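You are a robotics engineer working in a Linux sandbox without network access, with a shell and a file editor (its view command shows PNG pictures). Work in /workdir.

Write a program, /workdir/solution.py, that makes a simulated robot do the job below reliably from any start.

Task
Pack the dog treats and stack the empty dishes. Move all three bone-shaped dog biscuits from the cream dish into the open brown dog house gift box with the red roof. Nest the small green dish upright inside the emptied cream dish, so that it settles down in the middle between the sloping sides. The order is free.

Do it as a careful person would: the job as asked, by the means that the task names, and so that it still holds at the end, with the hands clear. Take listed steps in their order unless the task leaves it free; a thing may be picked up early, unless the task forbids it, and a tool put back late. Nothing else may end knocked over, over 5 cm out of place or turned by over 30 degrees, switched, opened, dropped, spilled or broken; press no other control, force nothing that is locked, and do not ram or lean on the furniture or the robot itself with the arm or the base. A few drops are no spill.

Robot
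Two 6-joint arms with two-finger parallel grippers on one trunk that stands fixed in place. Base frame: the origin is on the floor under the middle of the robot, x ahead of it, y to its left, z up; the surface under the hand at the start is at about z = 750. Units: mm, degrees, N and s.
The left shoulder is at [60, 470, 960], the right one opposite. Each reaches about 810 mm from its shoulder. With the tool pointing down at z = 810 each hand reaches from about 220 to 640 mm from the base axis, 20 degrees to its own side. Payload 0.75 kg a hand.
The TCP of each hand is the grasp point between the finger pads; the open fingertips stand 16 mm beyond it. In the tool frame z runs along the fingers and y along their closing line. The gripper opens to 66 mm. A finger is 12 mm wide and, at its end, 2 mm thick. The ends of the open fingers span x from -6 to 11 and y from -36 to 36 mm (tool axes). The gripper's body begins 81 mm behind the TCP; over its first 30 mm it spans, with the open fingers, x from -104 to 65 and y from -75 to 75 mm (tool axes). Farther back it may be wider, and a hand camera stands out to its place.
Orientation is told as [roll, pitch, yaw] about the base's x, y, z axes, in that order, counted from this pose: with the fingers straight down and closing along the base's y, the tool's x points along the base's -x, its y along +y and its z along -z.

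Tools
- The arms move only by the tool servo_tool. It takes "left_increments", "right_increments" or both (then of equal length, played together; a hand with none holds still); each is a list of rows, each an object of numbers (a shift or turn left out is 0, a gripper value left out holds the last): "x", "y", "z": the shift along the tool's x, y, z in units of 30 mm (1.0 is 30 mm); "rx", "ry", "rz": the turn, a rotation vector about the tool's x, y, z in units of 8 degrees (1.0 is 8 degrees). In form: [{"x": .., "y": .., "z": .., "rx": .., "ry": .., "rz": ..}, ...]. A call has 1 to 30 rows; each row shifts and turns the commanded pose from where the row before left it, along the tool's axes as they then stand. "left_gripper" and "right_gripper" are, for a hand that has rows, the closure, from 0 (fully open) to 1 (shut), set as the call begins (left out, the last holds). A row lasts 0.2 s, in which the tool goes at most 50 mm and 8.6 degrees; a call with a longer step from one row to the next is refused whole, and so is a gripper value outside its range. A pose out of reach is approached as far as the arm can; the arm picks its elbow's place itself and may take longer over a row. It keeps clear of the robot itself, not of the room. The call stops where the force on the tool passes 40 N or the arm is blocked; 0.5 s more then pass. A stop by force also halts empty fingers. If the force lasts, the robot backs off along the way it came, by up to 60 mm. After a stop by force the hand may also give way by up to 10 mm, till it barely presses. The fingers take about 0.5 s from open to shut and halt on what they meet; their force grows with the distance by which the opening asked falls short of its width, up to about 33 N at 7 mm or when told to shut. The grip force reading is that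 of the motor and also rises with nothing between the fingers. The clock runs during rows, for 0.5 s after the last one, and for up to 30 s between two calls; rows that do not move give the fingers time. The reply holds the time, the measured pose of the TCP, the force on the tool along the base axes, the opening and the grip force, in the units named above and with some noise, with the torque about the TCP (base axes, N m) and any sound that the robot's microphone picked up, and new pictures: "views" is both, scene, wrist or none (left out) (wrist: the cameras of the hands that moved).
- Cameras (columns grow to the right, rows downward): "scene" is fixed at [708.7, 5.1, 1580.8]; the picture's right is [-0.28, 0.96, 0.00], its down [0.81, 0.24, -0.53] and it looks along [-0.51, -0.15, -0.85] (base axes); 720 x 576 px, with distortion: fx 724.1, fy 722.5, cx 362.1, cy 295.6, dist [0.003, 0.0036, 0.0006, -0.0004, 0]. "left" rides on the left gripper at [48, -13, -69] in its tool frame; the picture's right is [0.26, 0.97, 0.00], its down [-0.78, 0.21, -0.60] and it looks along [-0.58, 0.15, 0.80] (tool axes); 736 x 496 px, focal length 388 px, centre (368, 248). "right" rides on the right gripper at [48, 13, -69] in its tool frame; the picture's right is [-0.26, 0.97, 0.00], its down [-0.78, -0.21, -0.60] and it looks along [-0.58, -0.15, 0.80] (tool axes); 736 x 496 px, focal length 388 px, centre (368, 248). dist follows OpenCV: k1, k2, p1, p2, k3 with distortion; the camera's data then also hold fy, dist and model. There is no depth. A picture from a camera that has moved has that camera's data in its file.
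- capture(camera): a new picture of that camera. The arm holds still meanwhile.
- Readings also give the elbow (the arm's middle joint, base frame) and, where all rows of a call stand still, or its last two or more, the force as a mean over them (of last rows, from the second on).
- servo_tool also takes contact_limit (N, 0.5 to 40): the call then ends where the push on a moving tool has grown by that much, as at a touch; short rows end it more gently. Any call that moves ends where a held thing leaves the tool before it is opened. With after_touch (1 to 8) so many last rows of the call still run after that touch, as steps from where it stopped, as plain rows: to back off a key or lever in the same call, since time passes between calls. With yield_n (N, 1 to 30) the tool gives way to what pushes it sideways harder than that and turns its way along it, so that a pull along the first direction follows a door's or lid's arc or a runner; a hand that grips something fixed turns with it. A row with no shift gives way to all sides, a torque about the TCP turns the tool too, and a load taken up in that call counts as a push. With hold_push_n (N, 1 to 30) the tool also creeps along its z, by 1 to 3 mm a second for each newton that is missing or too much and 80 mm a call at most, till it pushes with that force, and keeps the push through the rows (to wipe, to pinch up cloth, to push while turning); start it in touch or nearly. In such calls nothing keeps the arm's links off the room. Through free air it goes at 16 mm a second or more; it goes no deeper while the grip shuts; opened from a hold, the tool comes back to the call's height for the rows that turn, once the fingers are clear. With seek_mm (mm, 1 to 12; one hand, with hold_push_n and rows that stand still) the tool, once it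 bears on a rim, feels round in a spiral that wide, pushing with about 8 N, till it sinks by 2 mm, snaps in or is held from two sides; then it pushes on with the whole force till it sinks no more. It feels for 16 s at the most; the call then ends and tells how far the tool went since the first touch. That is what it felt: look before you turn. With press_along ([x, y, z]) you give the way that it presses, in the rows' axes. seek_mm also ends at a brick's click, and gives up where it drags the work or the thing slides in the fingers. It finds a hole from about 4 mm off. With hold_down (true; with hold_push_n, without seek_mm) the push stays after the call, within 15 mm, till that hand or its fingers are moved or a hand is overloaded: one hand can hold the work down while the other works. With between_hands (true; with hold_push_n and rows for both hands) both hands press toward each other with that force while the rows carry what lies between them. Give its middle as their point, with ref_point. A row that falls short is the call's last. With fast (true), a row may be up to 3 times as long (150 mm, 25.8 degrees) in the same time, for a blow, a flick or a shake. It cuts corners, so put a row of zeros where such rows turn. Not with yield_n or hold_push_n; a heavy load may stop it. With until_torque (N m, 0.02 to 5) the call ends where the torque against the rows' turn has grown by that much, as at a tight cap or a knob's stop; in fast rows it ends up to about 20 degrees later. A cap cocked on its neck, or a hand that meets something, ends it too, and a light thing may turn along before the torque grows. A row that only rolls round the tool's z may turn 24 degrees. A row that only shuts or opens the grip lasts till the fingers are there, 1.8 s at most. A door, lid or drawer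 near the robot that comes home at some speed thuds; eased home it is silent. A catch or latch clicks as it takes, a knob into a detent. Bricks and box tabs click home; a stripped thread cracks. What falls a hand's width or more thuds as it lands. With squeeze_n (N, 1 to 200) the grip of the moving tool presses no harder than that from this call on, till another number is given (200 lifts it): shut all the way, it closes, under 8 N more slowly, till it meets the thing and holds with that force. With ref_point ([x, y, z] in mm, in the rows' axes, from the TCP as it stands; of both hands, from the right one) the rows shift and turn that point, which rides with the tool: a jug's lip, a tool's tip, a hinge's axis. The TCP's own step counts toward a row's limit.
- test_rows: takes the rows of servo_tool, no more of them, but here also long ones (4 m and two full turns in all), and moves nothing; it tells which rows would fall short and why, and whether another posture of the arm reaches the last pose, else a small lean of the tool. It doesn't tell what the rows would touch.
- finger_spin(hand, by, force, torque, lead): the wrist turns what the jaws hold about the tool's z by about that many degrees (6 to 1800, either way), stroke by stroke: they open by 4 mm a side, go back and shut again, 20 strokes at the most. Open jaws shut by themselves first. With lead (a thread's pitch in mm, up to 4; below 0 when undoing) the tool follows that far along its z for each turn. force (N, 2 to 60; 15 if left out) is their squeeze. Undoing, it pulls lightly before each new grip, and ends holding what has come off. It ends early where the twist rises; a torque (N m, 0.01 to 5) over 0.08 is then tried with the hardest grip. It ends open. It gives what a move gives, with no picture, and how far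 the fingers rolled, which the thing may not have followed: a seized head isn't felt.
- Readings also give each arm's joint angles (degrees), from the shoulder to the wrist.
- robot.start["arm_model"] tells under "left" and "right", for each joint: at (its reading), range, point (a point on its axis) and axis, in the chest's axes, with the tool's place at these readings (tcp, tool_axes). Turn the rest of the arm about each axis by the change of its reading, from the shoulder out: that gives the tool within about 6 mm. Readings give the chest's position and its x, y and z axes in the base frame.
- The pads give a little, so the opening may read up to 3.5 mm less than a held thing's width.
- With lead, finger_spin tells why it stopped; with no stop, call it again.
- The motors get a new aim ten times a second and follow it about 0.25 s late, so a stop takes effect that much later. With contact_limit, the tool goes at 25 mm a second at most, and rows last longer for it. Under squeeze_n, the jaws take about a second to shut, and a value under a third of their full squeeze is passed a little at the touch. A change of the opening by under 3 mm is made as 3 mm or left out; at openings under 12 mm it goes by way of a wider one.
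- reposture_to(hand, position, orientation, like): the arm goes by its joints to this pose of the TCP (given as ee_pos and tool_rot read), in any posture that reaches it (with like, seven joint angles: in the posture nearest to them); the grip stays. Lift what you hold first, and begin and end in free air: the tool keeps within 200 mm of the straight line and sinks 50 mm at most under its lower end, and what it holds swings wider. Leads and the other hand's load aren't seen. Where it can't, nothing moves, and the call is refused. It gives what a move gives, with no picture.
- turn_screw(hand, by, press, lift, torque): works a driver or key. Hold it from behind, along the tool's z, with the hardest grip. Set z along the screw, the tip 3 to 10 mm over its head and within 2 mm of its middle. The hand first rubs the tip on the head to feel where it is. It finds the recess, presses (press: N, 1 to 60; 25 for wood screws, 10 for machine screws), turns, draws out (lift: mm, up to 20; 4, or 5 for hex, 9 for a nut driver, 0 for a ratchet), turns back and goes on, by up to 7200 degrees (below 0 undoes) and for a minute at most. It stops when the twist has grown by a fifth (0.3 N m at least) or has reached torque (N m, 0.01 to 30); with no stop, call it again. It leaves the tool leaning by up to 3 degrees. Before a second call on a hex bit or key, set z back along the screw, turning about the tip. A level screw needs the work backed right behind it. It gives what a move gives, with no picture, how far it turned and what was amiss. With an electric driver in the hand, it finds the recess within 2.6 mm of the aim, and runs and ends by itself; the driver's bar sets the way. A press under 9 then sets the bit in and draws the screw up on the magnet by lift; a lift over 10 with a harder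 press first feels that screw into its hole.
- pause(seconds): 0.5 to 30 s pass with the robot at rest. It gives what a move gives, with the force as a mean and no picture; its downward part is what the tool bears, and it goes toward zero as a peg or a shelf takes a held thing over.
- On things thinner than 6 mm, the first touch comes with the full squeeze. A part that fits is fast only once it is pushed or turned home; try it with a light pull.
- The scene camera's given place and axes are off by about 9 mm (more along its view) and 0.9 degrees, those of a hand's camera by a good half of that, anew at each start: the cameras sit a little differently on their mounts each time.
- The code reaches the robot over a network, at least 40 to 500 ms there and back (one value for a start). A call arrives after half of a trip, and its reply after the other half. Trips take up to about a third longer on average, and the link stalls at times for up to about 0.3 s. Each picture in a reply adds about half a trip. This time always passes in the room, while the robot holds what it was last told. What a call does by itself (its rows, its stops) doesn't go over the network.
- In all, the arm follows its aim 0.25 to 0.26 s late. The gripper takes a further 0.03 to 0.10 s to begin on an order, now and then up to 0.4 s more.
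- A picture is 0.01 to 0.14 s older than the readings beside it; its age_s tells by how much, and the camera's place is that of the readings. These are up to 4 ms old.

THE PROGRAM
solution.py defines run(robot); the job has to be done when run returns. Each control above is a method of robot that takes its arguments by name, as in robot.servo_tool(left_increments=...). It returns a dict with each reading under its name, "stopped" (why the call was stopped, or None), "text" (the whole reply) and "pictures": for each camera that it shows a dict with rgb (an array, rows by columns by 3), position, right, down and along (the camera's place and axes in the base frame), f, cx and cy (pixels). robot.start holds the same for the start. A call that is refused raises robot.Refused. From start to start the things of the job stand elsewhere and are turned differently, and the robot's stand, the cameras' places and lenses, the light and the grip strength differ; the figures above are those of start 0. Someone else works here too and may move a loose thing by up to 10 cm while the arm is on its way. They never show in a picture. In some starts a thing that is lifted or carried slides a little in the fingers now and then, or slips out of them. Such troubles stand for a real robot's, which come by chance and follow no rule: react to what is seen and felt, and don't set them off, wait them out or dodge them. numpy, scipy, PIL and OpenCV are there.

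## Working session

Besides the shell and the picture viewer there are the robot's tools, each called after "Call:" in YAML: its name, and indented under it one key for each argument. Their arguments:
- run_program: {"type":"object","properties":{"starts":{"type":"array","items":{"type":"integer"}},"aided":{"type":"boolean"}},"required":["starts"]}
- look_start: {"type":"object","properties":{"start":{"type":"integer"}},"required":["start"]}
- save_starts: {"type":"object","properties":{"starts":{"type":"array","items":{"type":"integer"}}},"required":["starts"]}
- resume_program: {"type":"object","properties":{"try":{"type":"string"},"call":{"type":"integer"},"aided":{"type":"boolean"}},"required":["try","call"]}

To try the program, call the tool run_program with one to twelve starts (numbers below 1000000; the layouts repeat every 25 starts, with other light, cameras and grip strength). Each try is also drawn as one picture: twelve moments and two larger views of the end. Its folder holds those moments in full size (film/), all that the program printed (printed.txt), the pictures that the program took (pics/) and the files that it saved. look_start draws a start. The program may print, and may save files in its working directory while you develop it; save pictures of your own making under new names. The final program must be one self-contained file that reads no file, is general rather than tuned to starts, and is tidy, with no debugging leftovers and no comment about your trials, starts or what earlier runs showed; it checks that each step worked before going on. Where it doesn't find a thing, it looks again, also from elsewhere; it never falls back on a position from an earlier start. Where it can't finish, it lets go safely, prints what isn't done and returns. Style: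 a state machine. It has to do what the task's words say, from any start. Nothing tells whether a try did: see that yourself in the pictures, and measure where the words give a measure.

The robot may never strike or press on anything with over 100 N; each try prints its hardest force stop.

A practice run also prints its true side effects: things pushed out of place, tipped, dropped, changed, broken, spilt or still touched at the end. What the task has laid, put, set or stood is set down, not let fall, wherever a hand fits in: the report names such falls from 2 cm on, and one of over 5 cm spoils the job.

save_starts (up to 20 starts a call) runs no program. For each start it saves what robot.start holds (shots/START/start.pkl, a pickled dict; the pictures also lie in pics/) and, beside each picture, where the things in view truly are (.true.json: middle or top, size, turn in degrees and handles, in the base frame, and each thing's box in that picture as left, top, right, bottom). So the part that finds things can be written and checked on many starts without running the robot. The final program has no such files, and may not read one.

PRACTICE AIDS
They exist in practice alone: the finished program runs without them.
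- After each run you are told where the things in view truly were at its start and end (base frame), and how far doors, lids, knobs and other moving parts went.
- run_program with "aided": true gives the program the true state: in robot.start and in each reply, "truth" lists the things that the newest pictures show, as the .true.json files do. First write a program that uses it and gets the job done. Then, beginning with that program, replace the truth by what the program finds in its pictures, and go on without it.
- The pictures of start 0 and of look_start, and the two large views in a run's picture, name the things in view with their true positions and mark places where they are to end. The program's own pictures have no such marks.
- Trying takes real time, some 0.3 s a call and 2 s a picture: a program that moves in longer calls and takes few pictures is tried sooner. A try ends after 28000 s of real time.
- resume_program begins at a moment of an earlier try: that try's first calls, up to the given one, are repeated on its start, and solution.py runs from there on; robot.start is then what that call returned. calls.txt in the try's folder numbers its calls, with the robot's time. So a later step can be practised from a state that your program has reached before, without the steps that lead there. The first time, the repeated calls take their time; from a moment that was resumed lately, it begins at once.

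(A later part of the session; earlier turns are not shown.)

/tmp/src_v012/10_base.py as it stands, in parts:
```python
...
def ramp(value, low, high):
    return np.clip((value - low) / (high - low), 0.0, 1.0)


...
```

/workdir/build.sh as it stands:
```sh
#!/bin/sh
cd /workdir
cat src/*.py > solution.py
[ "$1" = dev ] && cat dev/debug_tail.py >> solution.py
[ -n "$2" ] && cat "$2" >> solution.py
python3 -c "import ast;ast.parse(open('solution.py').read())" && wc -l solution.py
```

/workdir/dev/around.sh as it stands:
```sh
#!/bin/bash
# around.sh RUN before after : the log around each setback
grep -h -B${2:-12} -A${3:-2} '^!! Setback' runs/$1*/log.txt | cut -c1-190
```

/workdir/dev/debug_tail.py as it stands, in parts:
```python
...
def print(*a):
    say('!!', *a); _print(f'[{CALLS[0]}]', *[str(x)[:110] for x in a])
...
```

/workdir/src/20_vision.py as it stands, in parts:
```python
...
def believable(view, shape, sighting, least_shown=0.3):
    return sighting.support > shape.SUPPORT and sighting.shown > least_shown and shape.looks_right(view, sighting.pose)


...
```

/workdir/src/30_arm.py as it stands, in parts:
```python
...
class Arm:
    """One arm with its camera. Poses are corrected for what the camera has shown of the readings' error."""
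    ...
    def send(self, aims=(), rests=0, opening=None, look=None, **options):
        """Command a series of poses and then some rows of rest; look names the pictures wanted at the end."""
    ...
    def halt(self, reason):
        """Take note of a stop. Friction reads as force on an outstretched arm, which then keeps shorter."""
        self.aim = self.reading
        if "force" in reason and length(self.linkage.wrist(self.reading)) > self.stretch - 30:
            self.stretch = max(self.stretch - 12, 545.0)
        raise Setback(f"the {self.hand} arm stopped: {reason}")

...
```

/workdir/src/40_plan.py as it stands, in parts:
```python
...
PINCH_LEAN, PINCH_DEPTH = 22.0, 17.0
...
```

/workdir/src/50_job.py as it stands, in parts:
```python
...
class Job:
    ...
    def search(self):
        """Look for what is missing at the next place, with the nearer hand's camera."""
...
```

```bash
cd /workdir; python3 - <<'E'
from dev.ed import sub
sub(20,'''"cream": ramp(reddish + yellowish, -0.02, 0.11) * ramp(-reddish - yellowish, -0.4, -0.25),''','''"cream": np.interp(reddish + yellowish, (-0.02, 0.08, 0.2, 0.25, 0.4), (0, 0.78, 1, 1, 0)),''')
sub(20,'believable(view, shape, best, 0.12)','believable(view, shape, best, 0.07)')
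sub(40,'opening, depth = (12, PINCH_DEPTH - 3)','opening, depth = (18, PINCH_DEPTH - 3)')
sub(50,'min(3.5 + 1.5 * self.nestings, 9)','min(4 + 1.5 * self.nestings, 9)')
E
python3 -m dev.t_cream 013 014 2>&1 | tail -30 | cut -c1-200; cat dev/t_plan.py | head -30
```

```text
013_start117 4 1 old 0.74 new [] false [] 005_scene.png
013_start124 54 1 old 0 new [np.float64(0.51)] false [([476.0, 313.0], np.float64(0.55))] 072_scene.png
013_start124 59 1 old 0 new [] false [([476.0, 317.0], np.float64(0.57))] 077_scene.png
013_start124 64 1 old 0 new [] false [([476.0, 315.0], np.float64(0.57)), ([322.0, -59.0], np.float64(0.5))] 082_scene.png
013_start124 75 1 old 0 new [np.float64(0.52)] false [([475.0, 315.0], np.float64(0.56))] 093_scene.png
013_start124 93 1 old 0.68 new [np.float64(0.68)] false [([467.0, 320.0], np.float64(0.57))] 111_scene.png
013_start124 99 1 old 0.51 new [np.float64(0.51)] false [([467.0, 319.0], np.float64(0.58))] 117_scene.png
013_start124 100 1 old 0.69 new [np.float64(0.68)] false [([466.0, 315.0], np.float64(0.61))] 118_scene.png
013_start124 101 1 old 0.58 new [np.float64(0.58)] false [([467.0, 318.0], np.float64(0.56))] 119_scene.png
013_start124 107 1 old 0 new [] false [([536.0, -69.0], np.float64(0.53))] 125_scene.png
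014_start124 50 1 old 0.59 new [np.float64(0.59)] false [([475.0, 312.0], np.float64(0.58))] 067_scene.png
014_start124 57 1 old 0.53 new [np.float64(0.53)] false [([475.0, 313.0], np.float64(0.58))] 075_scene.png
014_start124 58 1 old 0.78 new [np.float64(0.78)] false [([475.0, 311.0], np.float64(0.55))] 076_scene.png
014_start124 59 1 old 0.79 new [np.float64(0.79)] false [([475.0, 311.0], np.float64(0.55))] 077_scene.png
014_start124 64 1 old 0.92 new [np.float64(0.92)] false [([475.0, 310.0], np.float64(0.55))] 082_scene.png
014_start124 65 1 old 0.92 new [np.float64(0.92)] false [([466.0, 318.0], np.float64(0.56))] 083_scene.png
014_start124 85 1 old 0.96 new [np.float64(0.96)] false [([466.0, 317.0], np.float64(0.59))] 105_scene.png
014_start124 92 1 old 0.7 new [np.float64(0.7)] false [([466.0, 316.0], np.float64(0.53))] 112_scene.png
014_start124 97 1 old 0.96 new [np.float64(0.96)] false [([466.0, 318.0], np.float64(0.59))] 117_scene.png
014_start213 86 1 old 0.51 new [np.float64(0.71)] false [([242.0, 246.0], np.float64(0.51))] 108_scene.png
014_start213 101 1 old 0.74 new [] false [] 124_scene.png
0 155 old [80.9 83.8 87.4 95. ] new [80.7 82.3 88.3 95. ] gained 0
1 425 old [70.6 71.5 75.9 91.7] new [ 0.  71.4 75.8 91.7] gained 17
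2 145 old [70.4 72.2 80.3 97.3] new [56.8 67.2 76.2 93.3] gained 0
from dev.lib import *
class R:
    Refused=KeyError
R.start=pickle.load(open('/workdir/shots/0/start.pkl','rb'))
job=Job(R)
for h in job.hands: h.reading=h.home
for s in map(int,sys.argv[1:]) if len(sys.argv)>1 else range(25):
    T=truth(s);t0=time.time()
    job.things.update({BOX:T['box'],CREAM:T['cream'],GREEN:T['green']})
    out=f'{s:2d}'
    for a in job.hands:
        a.load=None;a.reading=a.home
        p,r=job.plan_packing(a,T['bis'][2]);held=inverse(p.pose)@T['bis'][2]
        loc=inverse(T['box'])@r.pose;j=a.linkage.joints(r.pose)
        out+=f' | pick {p.cost:3.0f} rel {r.cost:4.0f} at {place(loc@held).round()} lean {180-tilt_of(loc):2.0f} g {gap_to_hand(r.pose[None],r.opening,apply(T["box"],BOX.solid))[0]:.1f}'
    a=job.hands[0];t,np_=job.plan_nesting(a);tl=job.plan_nesting(job.hands[1])[0];a.reading=t.pose;a.load=Load(GREEN,inverse(t.pose)@T['green']);a.opening=2
    g=job.things.pop(GREEN);st=a.at_height(t.pose,24);n=a.level_over(T['cream'],24,np_);w=plan_low_way(a,st,n,job.table.obstacles(CREAM))
    out+=f' | dish {t.cost:.0f} L {tl.cost:.0f} side {place(a.load.pose)[1]:.0f} q {a.linkage.joints(t.pose)[3:].round()} {a.linkage.joints(n)[3:].round()} clear {clearance(a,w,2,job.table.obstacles(CREAM)).min():.0f} strain {a.strain(w).max():.0f}'
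    print(out,f'{time.time()-t0:.1f}s',flush=True)
```

```bash
cd /workdir; cat > dev/fault.py <<'E'

# ---- development: make a held thing fall, to try the recovery
import os, re
_m = re.search(r'start(\d+)', os.getcwd()); START = int(_m.group(1)) if _m else -1
FAULTS = {
    25: ('reach_box', 0, 0.5), 26: ('take_biscuit', 2, 0.9), 27: ('reach_box', 0, 0.85), 28: ('release_biscuit', 0, 0.3),
    29: ('carry_dish', 0, 0.5), 30: ('centre_dish', 0, 0.55), 31: ('centre_dish', 0, 0.7), 32: ('centre_dish', 0, 0.85),
    33: ('centre_dish', 0, 0.42), 34: ('reach_box', 0, 0.62), 35: ('centre_dish', 0, 0.62), 36: ('reach_box', 0, 0.75),
}
FAULT = dict(plan=FAULTS.get(START % 25 + 25), n=0)
_follow2 = Arm.follow
def follow2(s, way, speed, **k):
    plan = FAULT['plan']
    state = next((t[3:] for t in reversed(TXT) if t.startswith('## ')), '')
    if plan and state == plan[0]:
        FAULT['n'] += 1
        if FAULT['n'] > plan[1] and s.load:
            FAULT['plan'] = None
            _follow2(s, way[:max(2, int(len(way) * plan[2]))], speed)
            print('FAULT', START, plan)
            s.send(rests=4, opening=s.opening + 14); s.send(rests=5, opening=0)
            s.reply = dict(s.reply, stopped='the held thing left the tool'); s.halt(s.reply['stopped'])
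    _follow2(s, way, speed, **k)
Arm.follow = follow2
E
./build.sh dev dev/fault.py
```

```text
1721 solution.py
```

Call:
run_program:
  starts: [25,26,27,28,29,30,31,32,33,34,35,36]
  aided: true

```text
start 25: the program ran to its end; ended at 397 s after 130 calls; force stops 0; side effects: none; picture: runs/015_start25/film.png
truly, at the start (base frame, mm): dog biscuit middle [278.0, 4.0, 761.0], turned -87.0 degrees; dog house gift box middle [491.0, -55.0, 794.0], turned 12.0 degrees; dog biscuit middle [300.0, 0.0, 761.0], turned -94.0 degrees; dog biscuit middle [322.0, -4.0, 761.0], turned -88.0 degrees; bead dish middle [321.0, -293.0, 765.0], turned -139.0 degrees; treat dish middle [300.0, 0.0, 766.0], turned -90.0 degrees; gift box roof middle [487.0, -34.0, 850.0], turned to 200.0 degrees (shut 0.0, open 200.0); stamping platform lid middle [495.0, 240.0, 764.0], turned to -0.3 degrees (shut 0.0, open 180.0); stamping platform middle [499.0, 240.0, 759.0], turned -90.0 degrees; woof word stamp middle [515.0, 235.0, 760.0], turned 90.0 degrees; small acrylic block middle [536.0, -320.0, 762.0], turned -85.0 degrees; white card scrap middle [533.0, -190.0, 750.0], its own corners [[491.0, -135.0, 750.0], [491.0, -243.0, 750.0], [575.0, -244.0, 750.0], [575.0, -136.0, 750.0]], 100% lying open; kraft card offcut middle [675.0, 160.0, 750.0], its own corners [[681.0, 200.0, 750.0], [638.0, 145.0, 750.0], [669.0, 120.0, 750.0], [712.0, 175.0, 750.0]], 100% lying open; dog stamp middle [622.0, -302.0, 769.0], turned -90.0 degrees
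truly, at the end (base frame, mm): dog house gift box middle [491.0, -55.0, 794.0], turned 12.0 degrees; dog biscuit middle [510.0, -69.0, 773.0], turned 146.0 degrees; bead dish middle [302.0, 7.0, 772.0], turned 167.0 degrees; treat dish middle [301.0, 7.0, 766.0], turned -90.0 degrees; cream card middle [440.0, 430.0, 750.0], its own corners [[400.0, 480.0, 750.0], [407.0, 375.0, 750.0], [481.0, 380.0, 750.0], [473.0, 485.0, 750.0]], 100% lying open; kraft card middle [450.0, 560.0, 750.0], its own corners [[418.0, 615.0, 750.0], [409.0, 511.0, 750.0], [482.0, 504.0, 750.0], [492.0, 609.0, 750.0]], 100% lying open; stamp scrubbing pad middle [470.0, -610.0, 757.0], turned -90.0 degrees; small acrylic block middle [536.0, -320.0, 762.0], turned -85.0 degrees; stamping platform lid middle [495.0, 240.0, 764.0], turned to -0.3 degrees (shut 0.0, open 180.0); stamping platform middle [499.0, 240.0, 759.0], turned -90.0 degrees; woof word stamp middle [515.0, 235.0, 760.0], turned 90.0 degrees; blue card blank middle [600.0, 510.0, 750.0], its own corners [[523.0, 612.0, 750.0], [530.0, 402.0, 750.0], [678.0, 408.0, 750.0], [670.0, 617.0, 750.0]], 100% lying open; black ink pad middle [629.0, -404.0, 760.0], turned -109.0 degrees; black ink pad lid middle [629.0, -404.0, 755.0], turned -109.0 degrees; dog stamp middle [622.0, -302.0, 769.0], turned -90.0 degrees; stamp case lid middle [619.0, -615.0, 766.0], turned to -0.0 degrees (shut 0.0, open 178.0)
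truly, parts that move: gift box roof turns from 0 (shut) to 200 (open) degrees: 200 at the start, 200 to 200 on the way, 200 at the end; stamping platform lid turns from 0 (shut) to 180 (open) degrees: -0.3 at the start, -0.3 to -0.3 on the way, -0.3 at the end; stamp case lid turns from 0 (shut) to 178 (open) degrees: -0 at the start, -0 to -0 on the way, -0 at the end
[9] FAULT 25 ('reach_box', 0, 0.5)
[11] Setback: the right arm stopped: the held thing left the tool
[37] Setback: a biscuit lies beside the box
[84] Setback: the cream dish is no longer where it was
[130] Not confirmed: 1 of the biscuits not seen to go into the box, and not found outside it.
calls 130 real s 493 cpu s 32

start 26: the program ran to its end; ended at 298 s after 101 calls; force stops 0; side effects: none; picture: runs/015_start26/film.png
truly, at the start (base frame, mm): dog biscuit middle [378.0, -46.0, 761.0], turned -87.0 degrees; dog house gift box middle [542.0, -132.0, 794.0], turned 157.0 degrees; dog biscuit middle [400.0, -50.0, 761.0], turned -94.0 degrees; dog biscuit middle [422.0, -54.0, 761.0], turned -88.0 degrees; bead dish middle [458.0, -255.0, 765.0], turned -87.0 degrees; treat dish middle [400.0, -50.0, 766.0], turned -90.0 degrees; gift box roof middle [533.0, -152.0, 850.0], turned to 200.0 degrees (shut 0.0, open 200.0)
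truly, at the end (base frame, mm): dog biscuit middle [545.0, -134.0, 759.0], turned -28.0 degrees; dog house gift box middle [542.0, -132.0, 794.0], turned 157.0 degrees; bead dish middle [403.0, -62.0, 772.0], turned -100.0 degrees; treat dish middle [400.0, -56.0, 766.0], turned -87.0 degrees; gift box roof middle [533.0, -152.0, 850.0], turned to 200.0 degrees (shut 0.0, open 200.0); small acrylic block middle [636.0, -370.0, 762.0], turned -85.0 degrees; stamp scrubbing pad middle [570.0, -660.0, 757.0], turned -90.0 degrees
truly, parts that move: gift box roof turns from 0 (shut) to 200 (open) degrees: 200 at the start, 200 to 200 on the way, 200 at the end; stamping platform lid turns from 0 (shut) to 180 (open) degrees: -0.3 at the start, -0.3 to -0.3 on the way, -0.3 at the end
[8] FAULT 26 ('take_biscuit', 2, 0.9)
[10] Setback: the right arm stopped: the held thing left the tool
[47] Setback: the fingers closed on nothing
[101] Done: the biscuits are in the box and the green dish is nested in the cream dish.
calls 101 real s 386 cpu s 28

start 27: the program ran to its end; ended at 214 s after 77 calls; force stops 0; side effects: none; picture: runs/015_start27/film.png
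truly, at the start (base frame, mm): dog biscuit middle [328.0, -46.0, 761.0], turned -87.0 degrees; dog house gift box middle [531.0, -38.0, 794.0], turned -136.0 degrees; dog biscuit middle [350.0, -50.0, 761.0], turned -94.0 degrees; dog biscuit middle [372.0, -54.0, 761.0], turned -88.0 degrees; bead dish middle [343.0, -317.0, 765.0], turned 76.0 degrees; treat dish middle [350.0, -50.0, 766.0], turned -90.0 degrees; gift box roof middle [546.0, -53.0, 850.0], turned to 200.0 degrees (shut 0.0, open 200.0); stamping platform lid middle [545.0, 190.0, 764.0], turned to -0.3 degrees (shut 0.0, open 180.0); white card scrap middle [583.0, -240.0, 750.0], its own corners [[541.0, -185.0, 750.0], [541.0, -293.0, 750.0], [625.0, -294.0, 750.0], [625.0, -186.0, 750.0]], 100% lying open; stamping platform middle [549.0, 190.0, 759.0], turned -90.0 degrees; woof word stamp middle [565.0, 185.0, 760.0], turned 90.0 degrees
truly, at the end (base frame, mm): dog biscuit middle [515.0, -24.0, 755.0], turned -137.0 degrees; dog house gift box middle [531.0, -38.0, 794.0], turned -136.0 degrees; dog biscuit middle [527.0, -39.0, 759.0], turned 47.0 degrees; dog biscuit middle [519.0, -28.0, 764.0], turned 45.0 degrees; bead dish middle [353.0, -50.0, 772.0], turned 97.0 degrees; treat dish middle [350.0, -50.0, 766.0], turned -90.0 degrees; small acrylic block middle [586.0, -370.0, 762.0], turned -85.0 degrees; stamp scrubbing pad middle [520.0, -660.0, 757.0], turned -90.0 degrees; stamping platform lid middle [545.0, 190.0, 764.0], turned to -0.3 degrees (shut 0.0, open 180.0); white card scrap middle [583.0, -240.0, 750.0], its own corners [[541.0, -185.0, 750.0], [541.0, -293.0, 750.0], [625.0, -294.0, 750.0], [625.0, -186.0, 750.0]], 100% lying open; stamping platform middle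 [549.0, 190.0, 759.0], turned -90.0 degrees
truly, parts that move: gift box roof turns from 0 (shut) to 200 (open) degrees: 200 at the start, 200 to 200 on the way, 200 at the end; stamping platform lid turns from 0 (shut) to 180 (open) degrees: -0.3 at the start, -0.3 to -0.3 on the way, -0.3 at the end
[9] FAULT 27 ('reach_box', 0, 0.85)
[11] Setback: the left arm stopped: the held thing left the tool
[77] Done: the biscuits are in the box and the green dish is nested in the cream dish.
calls 77 real s 299 cpu s 20

start 28: the program ran to its end; ended at 331 s after 95 calls; force stops 0; side effects: none; picture: runs/015_start28/film.png
truly, at the start (base frame, mm): dog biscuit middle [378.0, 4.0, 761.0], turned -87.0 degrees; dog house gift box middle [568.0, 10.0, 794.0], turned -15.0 degrees; dog biscuit middle [400.0, 0.0, 761.0], turned -94.0 degrees; dog biscuit middle [422.0, -4.0, 761.0], turned -88.0 degrees; bead dish middle [395.0, -257.0, 765.0], turned 100.0 degrees; treat dish middle [400.0, 0.0, 766.0], turned -90.0 degrees; gift box roof middle [573.0, 31.0, 850.0], turned to 200.0 degrees (shut 0.0, open 200.0); stamping platform lid middle [595.0, 240.0, 764.0], turned to -0.3 degrees (shut 0.0, open 180.0); stamping platform middle [599.0, 240.0, 759.0], turned -90.0 degrees; woof word stamp middle [615.0, 235.0, 760.0], turned 90.0 degrees; white card scrap middle [633.0, -190.0, 750.0], its own corners [[591.0, -135.0, 750.0], [591.0, -243.0, 750.0], [675.0, -244.0, 750.0], [675.0, -136.0, 750.0]], 100% lying open; small acrylic block middle [636.0, -320.0, 762.0], turned -85.0 degrees
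truly, at the end (base frame, mm): dog biscuit middle [571.0, 16.0, 755.0], turned 169.0 degrees; dog house gift box middle [566.0, 9.0, 794.0], turned -14.0 degrees; bead dish middle [401.0, 12.0, 772.0], turned 142.0 degrees; treat dish middle [399.0, 12.0, 766.0], turned -89.0 degrees; cream card middle [540.0, 430.0, 750.0], its own corners [[500.0, 480.0, 750.0], [507.0, 375.0, 750.0], [581.0, 380.0, 750.0], [573.0, 485.0, 750.0]], 100% lying open; kraft card middle [550.0, 560.0, 750.0], its own corners [[518.0, 615.0, 750.0], [509.0, 511.0, 750.0], [582.0, 504.0, 750.0], [592.0, 609.0, 750.0]], 100% lying open; stamp scrubbing pad middle [570.0, -610.0, 757.0], turned -90.0 degrees; small acrylic block middle [636.0, -320.0, 762.0], turned -85.0 degrees; stamping platform lid middle [595.0, 240.0, 764.0], turned to -0.3 degrees (shut 0.0, open 180.0)
truly, parts that move: gift box roof turns from 0 (shut) to 200 (open) degrees: 200 at the start, 200 to 200 on the way, 200 at the end; stamping platform lid turns from 0 (shut) to 180 (open) degrees: -0.3 at the start, -0.3 to -0.3 on the way, -0.3 at the end; stamp case lid turns from 0 (shut) to 178 (open) degrees: -0 at the start, -0 to -0 on the way, -0 at the end
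[13] FAULT 28 ('release_biscuit', 0, 0.3)
[15] Setback: the right arm stopped: the held thing left the tool
[74] Setback: the green dish is no longer where it was
[95] Not confirmed: 1 of the biscuits not seen to go into the box, and not found outside it.
calls 95 real s 392 cpu s 24

start 29: the program ran to its end; ended at 240 s after 77 calls; force stops 0; side effects: none; picture: runs/015_start29/film.png
truly, at the start (base frame, mm): dog biscuit middle [328.0, 54.0, 761.0], turned -87.0 degrees; dog house gift box middle [566.0, 46.0, 794.0], turned 164.0 degrees; dog biscuit middle [350.0, 50.0, 761.0], turned -94.0 degrees; dog biscuit middle [372.0, 46.0, 761.0], turned -88.0 degrees; bead dish middle [367.0, -222.0, 765.0], turned 61.0 degrees; treat dish middle [350.0, 50.0, 766.0], turned -90.0 degrees; gift box roof middle [560.0, 25.0, 850.0], turned to 200.0 degrees (shut 0.0, open 200.0); white card scrap middle [583.0, -139.0, 750.0], its own corners [[541.0, -85.0, 750.0], [541.0, -193.0, 750.0], [625.0, -194.0, 750.0], [625.0, -86.0, 750.0]], 100% lying open; small acrylic block middle [586.0, -270.0, 762.0], turned -85.0 degrees; stamping platform lid middle [545.0, 290.0, 764.0], turned to -0.3 degrees (shut 0.0, open 180.0); dog stamp middle [672.0, -251.0, 769.0], turned -90.0 degrees
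truly, at the end (base frame, mm): dog house gift box middle [565.0, 46.0, 794.0], turned 166.0 degrees; dog biscuit middle [579.0, 59.0, 773.0], turned -23.0 degrees; bead dish middle [350.0, 50.0, 772.0], turned 74.0 degrees; treat dish middle [349.0, 48.0, 766.0], turned -89.0 degrees; stamp scrubbing pad middle [520.0, -560.0, 757.0], turned -90.0 degrees; stamping platform lid middle [545.0, 290.0, 764.0], turned to -0.3 degrees (shut 0.0, open 180.0); stamping platform middle [549.0, 290.0, 759.0], turned -90.0 degrees; woof word stamp middle [565.0, 285.0, 760.0], turned 90.0 degrees; small acrylic block middle [586.0, -270.0, 762.0], turned -85.0 degrees
truly, parts that move: gift box roof turns from 0 (shut) to 200 (open) degrees: 200 at the start, 200 to 200 on the way, 200 at the end; stamping platform lid turns from 0 (shut) to 180 (open) degrees: -0.3 at the start, -0.3 to -0.3 on the way, -0.3 at the end
[50] FAULT 29 ('carry_dish', 0, 0.5)
[52] Setback: the right arm stopped: the held thing left the tool
[57] Setback: the green dish is no longer where it was
[77] Done: the biscuits are in the box and the green dish is nested in the cream dish.
calls 77 real s 321 cpu s 22

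start 30: the program ran to its end; ended at 508 s after 133 calls; force stops 0; side effects: none; picture: runs/015_start30/film.png
truly, at the start (base frame, mm): dog biscuit middle [328.0, 4.0, 761.0], turned -87.0 degrees; dog house gift box middle [507.0, 74.0, 794.0], turned 72.0 degrees; dog biscuit middle [350.0, 0.0, 761.0], turned -94.0 degrees; dog biscuit middle [372.0, -4.0, 761.0], turned -88.0 degrees; bead dish middle [355.0, -279.0, 765.0], turned 31.0 degrees; treat dish middle [350.0, 0.0, 766.0], turned -90.0 degrees; gift box roof middle [486.0, 80.0, 850.0], turned to 200.0 degrees (shut 0.0, open 200.0); stamping platform lid middle [545.0, 240.0, 764.0], turned to -0.3 degrees (shut 0.0, open 180.0); stamping platform middle [549.0, 240.0, 759.0], turned -90.0 degrees; woof word stamp middle [565.0, 235.0, 760.0], turned 90.0 degrees; white card scrap middle [583.0, -190.0, 750.0], its own corners [[541.0, -135.0, 750.0], [541.0, -243.0, 750.0], [625.0, -244.0, 750.0], [625.0, -136.0, 750.0]], 100% lying open
truly, at the end (base frame, mm): dog biscuit middle [525.0, 67.0, 755.0], turned -109.0 degrees; dog house gift box middle [507.0, 74.0, 794.0], turned 72.0 degrees; dog biscuit middle [527.0, 76.0, 764.0], turned 73.0 degrees; dog biscuit middle [534.0, 73.0, 773.0], turned 72.0 degrees; bead dish middle [355.0, -279.0, 765.0], turned 31.0 degrees; treat dish middle [351.0, -4.0, 766.0], turned -90.0 degrees; stamp scrubbing pad middle [520.0, -610.0, 757.0], turned -90.0 degrees; small acrylic block middle [586.0, -320.0, 762.0], turned -85.0 degrees; stamping platform lid middle [545.0, 240.0, 764.0], turned to -0.3 degrees (shut 0.0, open 180.0); stamping platform middle [549.0, 240.0, 759.0], turned -90.0 degrees; woof word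 stamp middle [565.0, 235.0, 760.0], turned 90.0 degrees
truly, parts that move: gift box roof turns from 0 (shut) to 200 (open) degrees: 200 at the start, 200 to 200 on the way, 200 at the end; stamping platform lid turns from 0 (shut) to 180 (open) degrees: -0.3 at the start, -0.3 to -0.3 on the way, -0.3 at the end
[47] Setback: the cream dish is not where it was expected
[54] Setback: the cream dish is not where it was expected
[61] Setback: the cream dish is not where it was expected
[66] Setback: the cream dish is not where it was expected
[71] Setback: the cream dish is not where it was expected
[76] Setback: the cream dish is not where it was expected
[81] Setback: the cream dish is not where it was expected
[86] Setback: the cream dish is not where it was expected
[91] Setback: the cream dish is not where it was expected
[96] Setback: the cream dish is not where it was expected
[101] Setback: the cream dish is not where it was expected
[106] Setback: the cream dish is not where it was expected
[111] Setback: the cream dish is not where it was expected
[116] Setback: the cream dish is not where it was expected
[121] Setback: the cream dish is not where it was expected
[126] Setback: the cream dish is not where it was expected
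[131] Setback: the cream dish is not where it was expected
[133] Not done: the green dish is not nested in the cream dish.
calls 133 real s 560 cpu s 46

start 31: the program ran to its end; ended at 212 s after 76 calls; force stops 0; side effects: none; picture: runs/015_start31/film.png
truly, at the start (base frame, mm): dog biscuit middle [328.0, -46.0, 761.0], turned -87.0 degrees; dog house gift box middle [658.0, -72.0, 794.0], turned 86.0 degrees; dog biscuit middle [350.0, -50.0, 761.0], turned -94.0 degrees; dog biscuit middle [372.0, -54.0, 761.0], turned -88.0 degrees; bead dish middle [290.0, -254.0, 765.0], turned 22.0 degrees; treat dish middle [350.0, -50.0, 766.0], turned -90.0 degrees; stamping platform lid middle [545.0, 190.0, 764.0], turned to -0.3 degrees (shut 0.0, open 180.0); stamping platform middle [549.0, 190.0, 759.0], turned -90.0 degrees; woof word stamp middle [565.0, 185.0, 760.0], turned 90.0 degrees; gift box roof middle [636.0, -71.0, 850.0], turned to 200.0 degrees (shut 0.0, open 200.0)
truly, at the end (base frame, mm): dog biscuit middle [661.0, -91.0, 759.0], turned -52.0 degrees; dog house gift box middle [658.0, -72.0, 794.0], turned 86.0 degrees; dog biscuit middle [678.0, -73.0, 755.0], turned -96.0 degrees; dog biscuit middle [682.0, -72.0, 764.0], turned 79.0 degrees; bead dish middle [353.0, -49.0, 772.0], turned 32.0 degrees; treat dish middle [350.0, -49.0, 766.0], turned -90.0 degrees; cream card middle [490.0, 380.0, 750.0], its own corners [[450.0, 430.0, 750.0], [457.0, 325.0, 750.0], [531.0, 330.0, 750.0], [523.0, 435.0, 750.0]], 100% lying open; kraft card middle [500.0, 510.0, 750.0], its own corners [[468.0, 565.0, 750.0], [459.0, 461.0, 750.0], [532.0, 454.0, 750.0], [542.0, 559.0, 750.0]], 100% lying open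; small acrylic block middle [586.0, -370.0, 762.0], turned -85.0 degrees; stamp scrubbing pad middle [520.0, -660.0, 757.0], turned -90.0 degrees; blue card blank middle [650.0, 460.0, 750.0], its own corners [[572.0, 562.0, 750.0], [580.0, 352.0, 750.0], [728.0, 357.0, 750.0], [720.0, 567.0, 750.0]], 100% lying open; white card scrap middle [583.0, -240.0, 750.0], its own corners [[541.0, -185.0, 750.0], [541.0, -293.0, 750.0], [625.0, -294.0, 750.0], [625.0, -186.0, 750.0]], 100% lying open
truly, parts that move: stamping platform lid turns from 0 (shut) to 180 (open) degrees: -0.3 at the start, -0.3 to -0.3 on the way, -0.3 at the end; gift box roof turns from 0 (shut) to 200 (open) degrees: 200 at the start, 200 to 200 on the way, 200 at the end
[54] FAULT 31 ('centre_dish', 0, 0.7)
[56] Setback: the right arm stopped: the held thing left the tool
[57] Setback: the right arm stopped: stopped in row 23 (right hand): the held thing left the tool; the commanded po
[76] Done: the biscuits are in the box and the green dish is nested in the cream dish.
calls 76 real s 296 cpu s 18

start 32: the program ran to its end; ended at 220 s after 76 calls; force stops 0; side effects: none; picture: runs/015_start32/film.png
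truly, at the start (base frame, mm): dog biscuit middle [328.0, 4.0, 761.0], turned -87.0 degrees; dog house gift box middle [522.0, -28.0, 794.0], turned -83.0 degrees; dog biscuit middle [350.0, 0.0, 761.0], turned -94.0 degrees; dog biscuit middle [372.0, -4.0, 761.0], turned -88.0 degrees; bead dish middle [304.0, -161.0, 765.0], turned 104.0 degrees; treat dish middle [350.0, 0.0, 766.0], turned -90.0 degrees; gift box roof middle [544.0, -25.0, 850.0], turned to 200.0 degrees (shut 0.0, open 200.0); white card scrap middle [583.0, -189.0, 750.0], its own corners [[541.0, -135.0, 750.0], [541.0, -243.0, 750.0], [625.0, -244.0, 750.0], [625.0, -136.0, 750.0]], 100% lying open; stamping platform lid middle [545.0, 240.0, 764.0], turned to -0.3 degrees (shut 0.0, open 180.0); stamping platform middle [549.0, 240.0, 759.0], turned -90.0 degrees; small acrylic block middle [586.0, -320.0, 762.0], turned -85.0 degrees; woof word stamp middle [565.0, 235.0, 760.0], turned 90.0 degrees
truly, at the end (base frame, mm): dog house gift box middle [522.0, -28.0, 794.0], turned -83.0 degrees; bead dish middle [354.0, 16.0, 772.0], turned -156.0 degrees; treat dish middle [352.0, 16.0, 766.0], turned -89.0 degrees; stamp scrubbing pad middle [520.0, -610.0, 757.0], turned -90.0 degrees; small acrylic block middle [586.0, -320.0, 762.0], turned -85.0 degrees; stamping platform lid middle [545.0, 240.0, 764.0], turned to -0.3 degrees (shut 0.0, open 180.0); stamping platform middle [549.0, 240.0, 759.0], turned -90.0 degrees; woof word stamp middle [565.0, 235.0, 760.0], turned 90.0 degrees
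truly, parts that move: gift box roof turns from 0 (shut) to 200 (open) degrees: 200 at the start, 200 to 200 on the way, 200 at the end; stamping platform lid turns from 0 (shut) to 180 (open) degrees: -0.3 at the start, -0.3 to -0.3 on the way, -0.3 at the end
[43] Setback: the green dish is no longer where it was
[54] FAULT 32 ('centre_dish', 0, 0.85)
[56] Setback: the right arm stopped: the held thing left the tool
[76] Done: the biscuits are in the box and the green dish is nested in the cream dish.
calls 76 real s 304 cpu s 22

start 33: the program ran to its end; ended at 240 s after 74 calls; force stops 0; side effects: none; picture: runs/015_start33/film.png
truly, at the start (base frame, mm): dog biscuit middle [328.0, 4.0, 761.0], turned -87.0 degrees; dog house gift box middle [555.0, -36.0, 794.0], turned -137.0 degrees; dog biscuit middle [350.0, 0.0, 761.0], turned -94.0 degrees; dog biscuit middle [372.0, -4.0, 761.0], turned -88.0 degrees; bead dish middle [325.0, -296.0, 765.0], turned 82.0 degrees; treat dish middle [350.0, 0.0, 766.0], turned -90.0 degrees; gift box roof middle [570.0, -51.0, 850.0], turned to 200.0 degrees (shut 0.0, open 200.0); white card scrap middle [583.0, -190.0, 750.0], its own corners [[541.0, -135.0, 750.0], [541.0, -243.0, 750.0], [625.0, -244.0, 750.0], [625.0, -136.0, 750.0]], 100% lying open; small acrylic block middle [586.0, -320.0, 762.0], turned -85.0 degrees; stamping platform lid middle [545.0, 240.0, 764.0], turned to -0.3 degrees (shut 0.0, open 180.0); stamping platform middle [549.0, 240.0, 759.0], turned -90.0 degrees; woof word stamp middle [565.0, 235.0, 760.0], turned 90.0 degrees; dog stamp middle [672.0, -302.0, 769.0], turned -90.0 degrees; large acrylic block middle [673.0, -303.0, 758.0], turned 90.0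 degrees; black ink pad middle [679.0, -404.0, 760.0], turned -109.0 degrees; black ink pad lid middle [679.0, -404.0, 755.0], turned -109.0 degrees
truly, at the end (base frame, mm): dog house gift box middle [555.0, -35.0, 794.0], turned -137.0 degrees; bead dish middle [350.0, -7.0, 772.0], turned 165.0 degrees; treat dish middle [350.0, -6.0, 766.0], turned -92.0 degrees; cream card middle [490.0, 430.0, 750.0], its own corners [[450.0, 480.0, 750.0], [457.0, 375.0, 750.0], [531.0, 380.0, 750.0], [523.0, 485.0, 750.0]], 100% lying open; kraft card middle [500.0, 560.0, 750.0], its own corners [[468.0, 615.0, 750.0], [459.0, 511.0, 750.0], [532.0, 504.0, 750.0], [542.0, 609.0, 750.0]], 100% lying open; stamp scrubbing pad middle [520.0, -610.0, 757.0], turned -90.0 degrees; small acrylic block middle [586.0, -320.0, 762.0], turned -85.0 degrees; stamping platform lid middle [545.0, 240.0, 764.0], turned to -0.3 degrees (shut 0.0, open 180.0); stamping platform middle [549.0, 240.0, 759.0], turned -90.0 degrees; woof word stamp middle [565.0, 235.0, 760.0], turned 90.0 degrees; blue card blank middle [650.0, 510.0, 750.0], its own corners [[573.0, 612.0, 750.0], [580.0, 402.0, 750.0], [728.0, 407.0, 750.0], [720.0, 617.0, 750.0]], 100% lying open
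truly, parts that move: gift box roof turns from 0 (shut) to 200 (open) degrees: 200 at the start, 200 to 200 on the way, 200 at the end; stamping platform lid turns from 0 (shut) to 180 (open) degrees: -0.3 at the start, -0.3 to -0.3 on the way, -0.3 at the end
[53] FAULT 33 ('centre_dish', 0, 0.42)
[55] Setback: the right arm stopped: the held thing left the tool
[74] Done: the biscuits are in the box and the green dish is nested in the cream dish.
calls 74 real s 308 cpu s 20

start 34: the program ran to its end; ended at 312 s after 103 calls; force stops 0; side effects: none; picture: runs/015_start34/film.png
truly, at the start (base frame, mm): dog biscuit middle [278.0, 54.0, 761.0], turned -87.0 degrees; dog house gift box middle [628.0, 89.0, 794.0], turned -1.0 degrees; dog biscuit middle [300.0, 50.0, 761.0], turned -94.0 degrees; dog biscuit middle [322.0, 46.0, 761.0], turned -88.0 degrees; bead dish middle [280.0, -221.0, 765.0], turned -36.0 degrees; treat dish middle [300.0, 50.0, 766.0], turned -90.0 degrees; gift box roof middle [628.0, 111.0, 850.0], turned to 200.0 degrees (shut 0.0, open 200.0); stamping platform lid middle [495.0, 290.0, 764.0], turned to -0.3 degrees (shut 0.0, open 180.0); white card scrap middle [533.0, -140.0, 750.0], its own corners [[491.0, -85.0, 750.0], [491.0, -193.0, 750.0], [575.0, -194.0, 750.0], [575.0, -86.0, 750.0]], 100% lying open; stamping platform middle [499.0, 290.0, 759.0], turned -90.0 degrees; woof word stamp middle [515.0, 285.0, 760.0], turned 90.0 degrees
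truly, at the end (base frame, mm): dog biscuit middle [611.0, 72.0, 764.0], turned -7.0 degrees; dog house gift box middle [628.0, 89.0, 794.0], turned -1.0 degrees; dog biscuit middle [638.0, 97.0, 759.0], turned 74.0 degrees; bead dish middle [308.0, 58.0, 772.0], turned -39.0 degrees; treat dish middle [305.0, 59.0, 766.0], turned -97.0 degrees; cream card middle [440.0, 480.0, 750.0], its own corners [[400.0, 530.0, 750.0], [407.0, 425.0, 750.0], [481.0, 430.0, 750.0], [473.0, 535.0, 750.0]], 100% lying open; stamp scrubbing pad middle [470.0, -560.0, 757.0], turned -90.0 degrees; kraft card middle [450.0, 610.0, 750.0], its own corners [[418.0, 665.0, 750.0], [409.0, 561.0, 750.0], [482.0, 554.0, 750.0], [492.0, 659.0, 750.0]], 100% lying open; stamping platform lid middle [495.0, 290.0, 764.0], turned to -0.3 degrees (shut 0.0, open 180.0); stamping platform middle [499.0, 290.0, 759.0], turned -90.0 degrees; woof word stamp middle [515.0, 285.0, 760.0], turned 90.0 degrees; small acrylic block middle [536.0, -270.0, 762.0], turned -85.0 degrees; stamp case lid middle [619.0, -565.0, 766.0], turned to -0.0 degrees (shut 0.0, open 178.0); blue card blank middle [600.0, 560.0, 750.0], its own corners [[523.0, 662.0, 750.0], [530.0, 452.0, 750.0], [678.0, 458.0, 750.0], [670.0, 667.0, 750.0]], 100% lying open; stamp case middle [617.0, -565.0, 754.0], turned -90.0 degrees; bone stamp middle [640.0, -523.0, 756.0], turned -90.0 degrees
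truly, parts that move: gift box roof turns from 0 (shut) to 200 (open) degrees: 200 at the start, 200 to 200 on the way, 200 at the end; stamping platform lid turns from 0 (shut) to 180 (open) degrees: -0.3 at the start, -0.3 to -0.3 on the way, -0.3 at the end; stamp case lid turns from 0 (shut) to 178 (open) degrees: -0 at the start, -0 to -0 on the way, -0 at the end
[10] FAULT 34 ('reach_box', 0, 0.62)
[12] Setback: the left arm stopped: the held thing left the tool
[29] Setback: a biscuit lies beside the box
[43] Setback: a biscuit lies beside the box
[47] Setback: the biscuit is no longer where it was
[103] Not confirmed: 2 of the biscuits not seen to go into the box, and not found outside it.
calls 103 real s 385 cpu s 26

start 35: the program ran to its end; ended at 239 s after 85 calls; force stops 0; side effects: none; picture: runs/015_start35/film.png
truly, at the start (base frame, mm): dog biscuit middle [328.0, 54.0, 761.0], turned -87.0 degrees; dog house gift box middle [537.0, 77.0, 794.0], turned 24.0 degrees; dog biscuit middle [350.0, 50.0, 761.0], turned -94.0 degrees; dog biscuit middle [372.0, 46.0, 761.0], turned -88.0 degrees; bead dish middle [337.0, -154.0, 765.0], turned -143.0 degrees; treat dish middle [350.0, 50.0, 766.0], turned -90.0 degrees; gift box roof middle [528.0, 97.0, 850.0], turned to 200.0 degrees (shut 0.0, open 200.0); white card scrap middle [583.0, -139.0, 750.0], its own corners [[541.0, -85.0, 750.0], [541.0, -193.0, 750.0], [625.0, -194.0, 750.0], [625.0, -86.0, 750.0]], 100% lying open; small acrylic block middle [586.0, -270.0, 762.0], turned -85.0 degrees; dog stamp middle [672.0, -251.0, 769.0], turned -90.0 degrees; large acrylic block middle [673.0, -253.0, 758.0], turned 90.0 degrees
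truly, at the end (base frame, mm): dog house gift box middle [537.0, 77.0, 794.0], turned 24.0 degrees; dog biscuit middle [545.0, 54.0, 773.0], turned 25.0 degrees; bead dish middle [355.0, 42.0, 772.0], turned -64.0 degrees; treat dish middle [354.0, 41.0, 766.0], turned -93.0 degrees; cream card middle [490.0, 480.0, 750.0], its own corners [[449.0, 530.0, 750.0], [457.0, 425.0, 750.0], [531.0, 430.0, 750.0], [523.0, 535.0, 750.0]], 100% lying open; stamp scrubbing pad middle [520.0, -560.0, 757.0], turned -90.0 degrees; stamping platform lid middle [545.0, 290.0, 764.0], turned to -0.3 degrees (shut 0.0, open 180.0); stamping platform middle [549.0, 290.0, 759.0], turned -90.0 degrees; woof word stamp middle [565.0, 285.0, 760.0], turned 90.0 degrees; small acrylic block middle [586.0, -270.0, 762.0], turned -85.0 degrees
truly, parts that move: gift box roof turns from 0 (shut) to 200 (open) degrees: 200 at the start, 200 to 200 on the way, 200 at the end; stamping platform lid turns from 0 (shut) to 180 (open) degrees: -0.3 at the start, -0.3 to -0.3 on the way, -0.3 at the end
[47] Setback: the green dish is no longer where it was
[59] FAULT 35 ('centre_dish', 0, 0.62)
[61] Setback: the left arm stopped: the held thing left the tool
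[64] Setback: the left arm stopped: stopped in row 11 (left hand): the held thing left the tool; the commanded pose
[85] Done: the biscuits are in the box and the green dish is nested in the cream dish.
calls 85 real s 332 cpu s 23

start 36: the program ran to its end; ended at 230 s after 70 calls; force stops 0; side effects: none; picture: runs/015_start36/film.png
truly, at the start (base frame, mm): dog biscuit middle [278.0, 54.0, 761.0], turned -87.0 degrees; dog house gift box middle [435.0, -25.0, 794.0], turned -142.0 degrees; dog biscuit middle [300.0, 50.0, 761.0], turned -94.0 degrees; dog biscuit middle [322.0, 46.0, 761.0], turned -88.0 degrees; bead dish middle [243.0, -220.0, 765.0], turned 127.0 degrees; treat dish middle [300.0, 50.0, 766.0], turned -90.0 degrees; gift box roof middle [448.0, -42.0, 850.0], turned to 200.0 degrees (shut 0.0, open 200.0); white card scrap middle [533.0, -140.0, 750.0], its own corners [[491.0, -85.0, 750.0], [491.0, -193.0, 750.0], [575.0, -194.0, 750.0], [575.0, -86.0, 750.0]], 100% lying open; stamping platform lid middle [495.0, 290.0, 764.0], turned to -0.3 degrees (shut 0.0, open 180.0); small acrylic block middle [536.0, -270.0, 762.0], turned -85.0 degrees; stamping platform middle [499.0, 290.0, 759.0], turned -90.0 degrees; woof word stamp middle [515.0, 285.0, 760.0], turned 90.0 degrees; dog stamp middle [622.0, -252.0, 769.0], turned -90.0 degrees; large acrylic block middle [623.0, -253.0, 758.0], turned 90.0 degrees; black ink pad middle [629.0, -354.0, 760.0], turned -109.0 degrees
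truly, at the end (base frame, mm): dog biscuit middle [423.0, -11.0, 773.0], turned -134.0 degrees; dog house gift box middle [436.0, -25.0, 794.0], turned -141.0 degrees; dog biscuit middle [423.0, -13.0, 755.0], turned -136.0 degrees; dog biscuit middle [423.0, -12.0, 764.0], turned -137.0 degrees; bead dish middle [303.0, 45.0, 772.0], turned 56.0 degrees; treat dish middle [300.0, 42.0, 766.0], turned -91.0 degrees; stamp scrubbing pad middle [470.0, -560.0, 757.0], turned -90.0 degrees; stamping platform lid middle [495.0, 290.0, 764.0], turned to -0.3 degrees (shut 0.0, open 180.0); stamping platform middle [499.0, 290.0, 759.0], turned -90.0 degrees; small acrylic block middle [536.0, -270.0, 762.0], turned -85.0 degrees; stamp case lid middle [619.0, -565.0, 766.0], turned to -0.0 degrees (shut 0.0, open 178.0); black ink pad middle [629.0, -354.0, 760.0], turned -109.0 degrees; stamp case middle [617.0, -565.0, 754.0], turned -90.0 degrees; bone stamp middle [640.0, -523.0, 756.0], turned -90.0 degrees; black ink pad lid middle [629.0, -354.0, 755.0], turned -109.0 degrees
truly, parts that move: gift box roof turns from 0 (shut) to 200 (open) degrees: 200 at the start, 200 to 200 on the way, 200 at the end; stamping platform lid turns from 0 (shut) to 180 (open) degrees: -0.3 at the start, -0.3 to -0.3 on the way, -0.3 at the end; stamp case lid turns from 0 (shut) to 178 (open) degrees: -0 at the start, -0 to -0 on the way, -0 at the end
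[9] FAULT 36 ('reach_box', 0, 0.75)
[11] Setback: the left arm stopped: the held thing left the tool
[70] Done: the biscuits are in the box and the green dish is nested in the cream dish.
calls 70 real s 299 cpu s 20
```

```bash
cd /workdir; dev/around.sh 015_start30 8 1 | head -50; grep -n 'CREAM' runs/015_start30/log.txt | head -20 | cut -c1-150; python3 -m dev.show 015_start30 2 0.8 4 47 54 47s
```

```text
## survey
[44] t=127 l to [ 340.  450. 1060.] err [-2.3  0.6  5.1] rot 1.2 q [ -2. -17. 106.  -3.  88.  -1.] F [13. -2.  4.] op 44.5 0.1
## check_dishes
[46] t=134 r to [434.   41.4 935.3] err [-0.7 -0.5 -1.5] rot 0.3 q [54. 43. 51. -2. 61. 64.] F [-10. -16.   0.] op 66.1 0.0
      found BOX [507.5  67.5 746.1]  yaw 73.3 tilt 1.1 sup 0.97 shown 1.00
      level: skew [-0.3 -1.1  0. ] rise 2.5 -> [510.1  69.8 750. ]
[47] t=138 r to [289.4 -30.2 903.6] err [-0.5  0.4 -0.5] rot 0.4 q [63. 26. 85. -1. 60. 46.] F [12. 20. -0.] op 66.1 0.1
      NONE; best CREAM [347.4  -8.9 752.3]  yaw 0.6 tilt 0.8 sup 0.86 shown 1.00
!! Setback: the cream dish is not where it was expected
## recover
--
[52] t=155 r to [229.2  91.6 924.7] err [-0.8 -1.5  0.3] rot 0.5 q [ 74.  45.  46.  -1.  80. 107.] F [ -8. -29.  -4.] op 66.1 0.1
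      NONE; best CREAM [348.4  -2.3 753.7]  yaw -0.3 tilt 2.4 sup 0.71 shown 1.00
## search
[53] t=158 r to [339.2  64.9 917.7] err [-0.8  4.  -4.5] rot 0.5 q [ 64.  39.  63.  -3.  55. 108.] F [12. 28.  0.] op 66.1 0.0
      found CREAM [350.4  -4.6 754. ]  yaw -0.5 tilt 1.1 sup 0.98 shown 0.69
## check_dishes
[54] t=164 r to [322.9 -69.7 954.7] err [-0.4  0.5 -0.4] rot 0.3 q [ 57.  26.  73.   0.  82. -21.] F [12. 20.  0.] op 66.1 0.2
      NONE; best CREAM [346.7  -9.8 756. ]  yaw -0.7 tilt 1.6 sup 0.86 shown 1.00
!! Setback: the cream dish is not where it was expected
## recover
--
[59] t=181 r to [229.2  91.6 924.7] err [-0.1  2.2  1.4] rot 0.4 q [ 74.  46.  45.  -1.  80. 107.] F [-0.  0.  3.] op 66.1 0.0
      NONE; best CREAM [348.6  -3.1 752.2]  yaw -0.7 tilt 1.9 sup 0.83 shown 1.00
## search
[60] t=184 r to [339.2  64.9 917.7] err [-2.1  1.8 -6. ] rot 0.4 q [ 64.  38.  65.  -4.  54. 109.] F [13. 27. -0.] op 66.1 0.0
      found CREAM [350.6  -5.  753.8]  yaw -1.0 tilt 0.9 sup 1.00 shown 0.69
## check_dishes
[61] t=190 r to [323.  -70.  954.7] err [1.9 1.  0.9] rot 0.3 q [ 57.  27.  73.   0.  82. -21.] F [10. 16. -1.] op 66.1 0.1
      NONE; best CREAM [347.2 -10.  755.7]  yaw -0.8 tilt 1.4 sup 0.86 shown 1.00
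!! Setback: the cream dish is not where it was expected
## recover
--
[62] t=195 r to [ 340. -450. 1060.] err [-0.3  0.2  2.3] rot 1.2 q [  3. -15. 106.   1.  89.   3.] F [15.  0.  5.] op 66.1 0.0
## search
[64] t=202 l to [235.  -27.9 994.3] err [ 0.9  3.4 -0.5] rot 0.9 q [-70.  36.  49.  -2.  95. -23.] F [-8. 24. -7.] op 44.5 0.1
      found CREAM [344.  -11.7 752.7]  yaw -1.9 tilt 1.1 sup 0.94 shown 0.85
## check_dishes
[65] t=208 l to [ 340.  450. 1060.] err [-0.7 -1.1  4. ] rot 1.1 q [ -2. -17. 106.  -3.  88.  -2.] F [12. -1.  8.] op 44.5 0.1
[66] t=213 r to [316.5 -74.8 954.7] err [-2.6 -1.4  1.4] rot 0.4 q [ 57.  24.  77.   0.  80. -21.] F [-10. -16.  -2.] op 66.1 0.1
      NONE; best CREAM [346.7  -9.7 756.1]  yaw -3.8 tilt 1.4 sup 0.86 shown 1.00
!! Setback: the cream dish is not where it was expected
## recover
--
[67] t=218 r to [ 340. -450. 1060.] err [-1.2  2.2  1.1] rot 1.2 q [  4. -15. 106.   1.  89.   3.] F [15.  1.  4.] op 66.1 0.1
## search
[69] t=224 l to [235.  -27.9 994.3] err [-0.4  2.   0.3] rot 0.7 q [-70.  36.  49.  -2.  94. -23.] F [-9. 25. -7.] op 44.5 0.0
      found CREAM [344.1 -11.5 753.1]  yaw -0.8 tilt 1.4 sup 0.95 shown 0.85
## check_dishes
[70] t=230 l to [ 340.  450. 1060.] err [-0.7  1.4  2.2] rot 0.6 q [ -2. -16. 106.  -3.  88.  -1.] F [13. -1.  6.] op 44.5 0.0
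3:      watch CREAM [345.3  15.3 750. ] 1 was None
15:      found CREAM [348.   -5.3 751.9]  yaw -1.5 tilt 0.7 sup 0.95 shown 0.94
21:      again x3 CREAM [345.9  -4.9 750.5] d [-2.7 -0.   0.5] yaw 0.1 tilt 0.4 sup 0.85 shown 0.54
54:      found CREAM [349.5   0.8 751.3]  yaw 1.5 tilt 2.4 sup 0.93 shown 1.00
59:      again x7 CREAM [347.5  -4.2 750.8] d [-3.  -5.1  0.8] yaw 0.1 tilt 0.8 sup 0.81 shown 0.44
93:      found CREAM [351.4   2.6 757.3]  yaw 2.7 tilt 1.2 sup 1.00 shown 1.00
97:      again x7 CREAM [349.7  -4.4 751.9] d [ 0.1 -4.8  1.9] yaw -0.4 tilt 0.5 sup 0.83 shown 0.59
100:      again x1 CREAM [349.   -5.4 751.2] d [-0.8 -1.  -0.7] yaw -0.1 tilt 1.8 sup 0.88 shown 0.54
138:      NONE; best CREAM [347.4  -8.9 752.3]  yaw 0.6 tilt 0.8 sup 0.86 shown 1.00
145:      NONE; best CREAM [347.5  -6.6 750.2]  yaw 0.3 tilt 1.2 sup 0.67 shown 0.66
148:      NONE; best CREAM [347.4  -5.5 755.9]  yaw -0.1 tilt 0.4 sup 1.00 shown 0.48
151:      NONE; best CREAM [348.4  -2.3 753.7]  yaw -0.3 tilt 2.4 sup 0.71 shown 1.00
154:      found CREAM [350.4  -4.6 754. ]  yaw -0.5 tilt 1.1 sup 0.98 shown 0.69
157:      NONE; best CREAM [346.7  -9.8 756. ]  yaw -0.7 tilt 1.6 sup 0.86 shown 1.00
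164:      NONE; best CREAM [347.4  -6.1 750.5]  yaw 1.0 tilt 1.6 sup 0.91 shown 0.65
167:      NONE; best CREAM [347.7  -5.7 756. ]  yaw -1.0 tilt 0.2 sup 1.00 shown 0.46
170:      NONE; best CREAM [348.6  -3.1 752.2]  yaw -0.7 tilt 1.9 sup 0.83 shown 1.00
173:      found CREAM [350.6  -5.  753.8]  yaw -1.0 tilt 0.9 sup 1.00 shown 0.69
176:      NONE; best CREAM [347.2 -10.  755.7]  yaw -0.8 tilt 1.4 sup 0.86 shown 1.00
183:      found CREAM [344.  -11.7 752.7]  yaw -1.9 tilt 1.1 sup 0.94 shown 0.85
```

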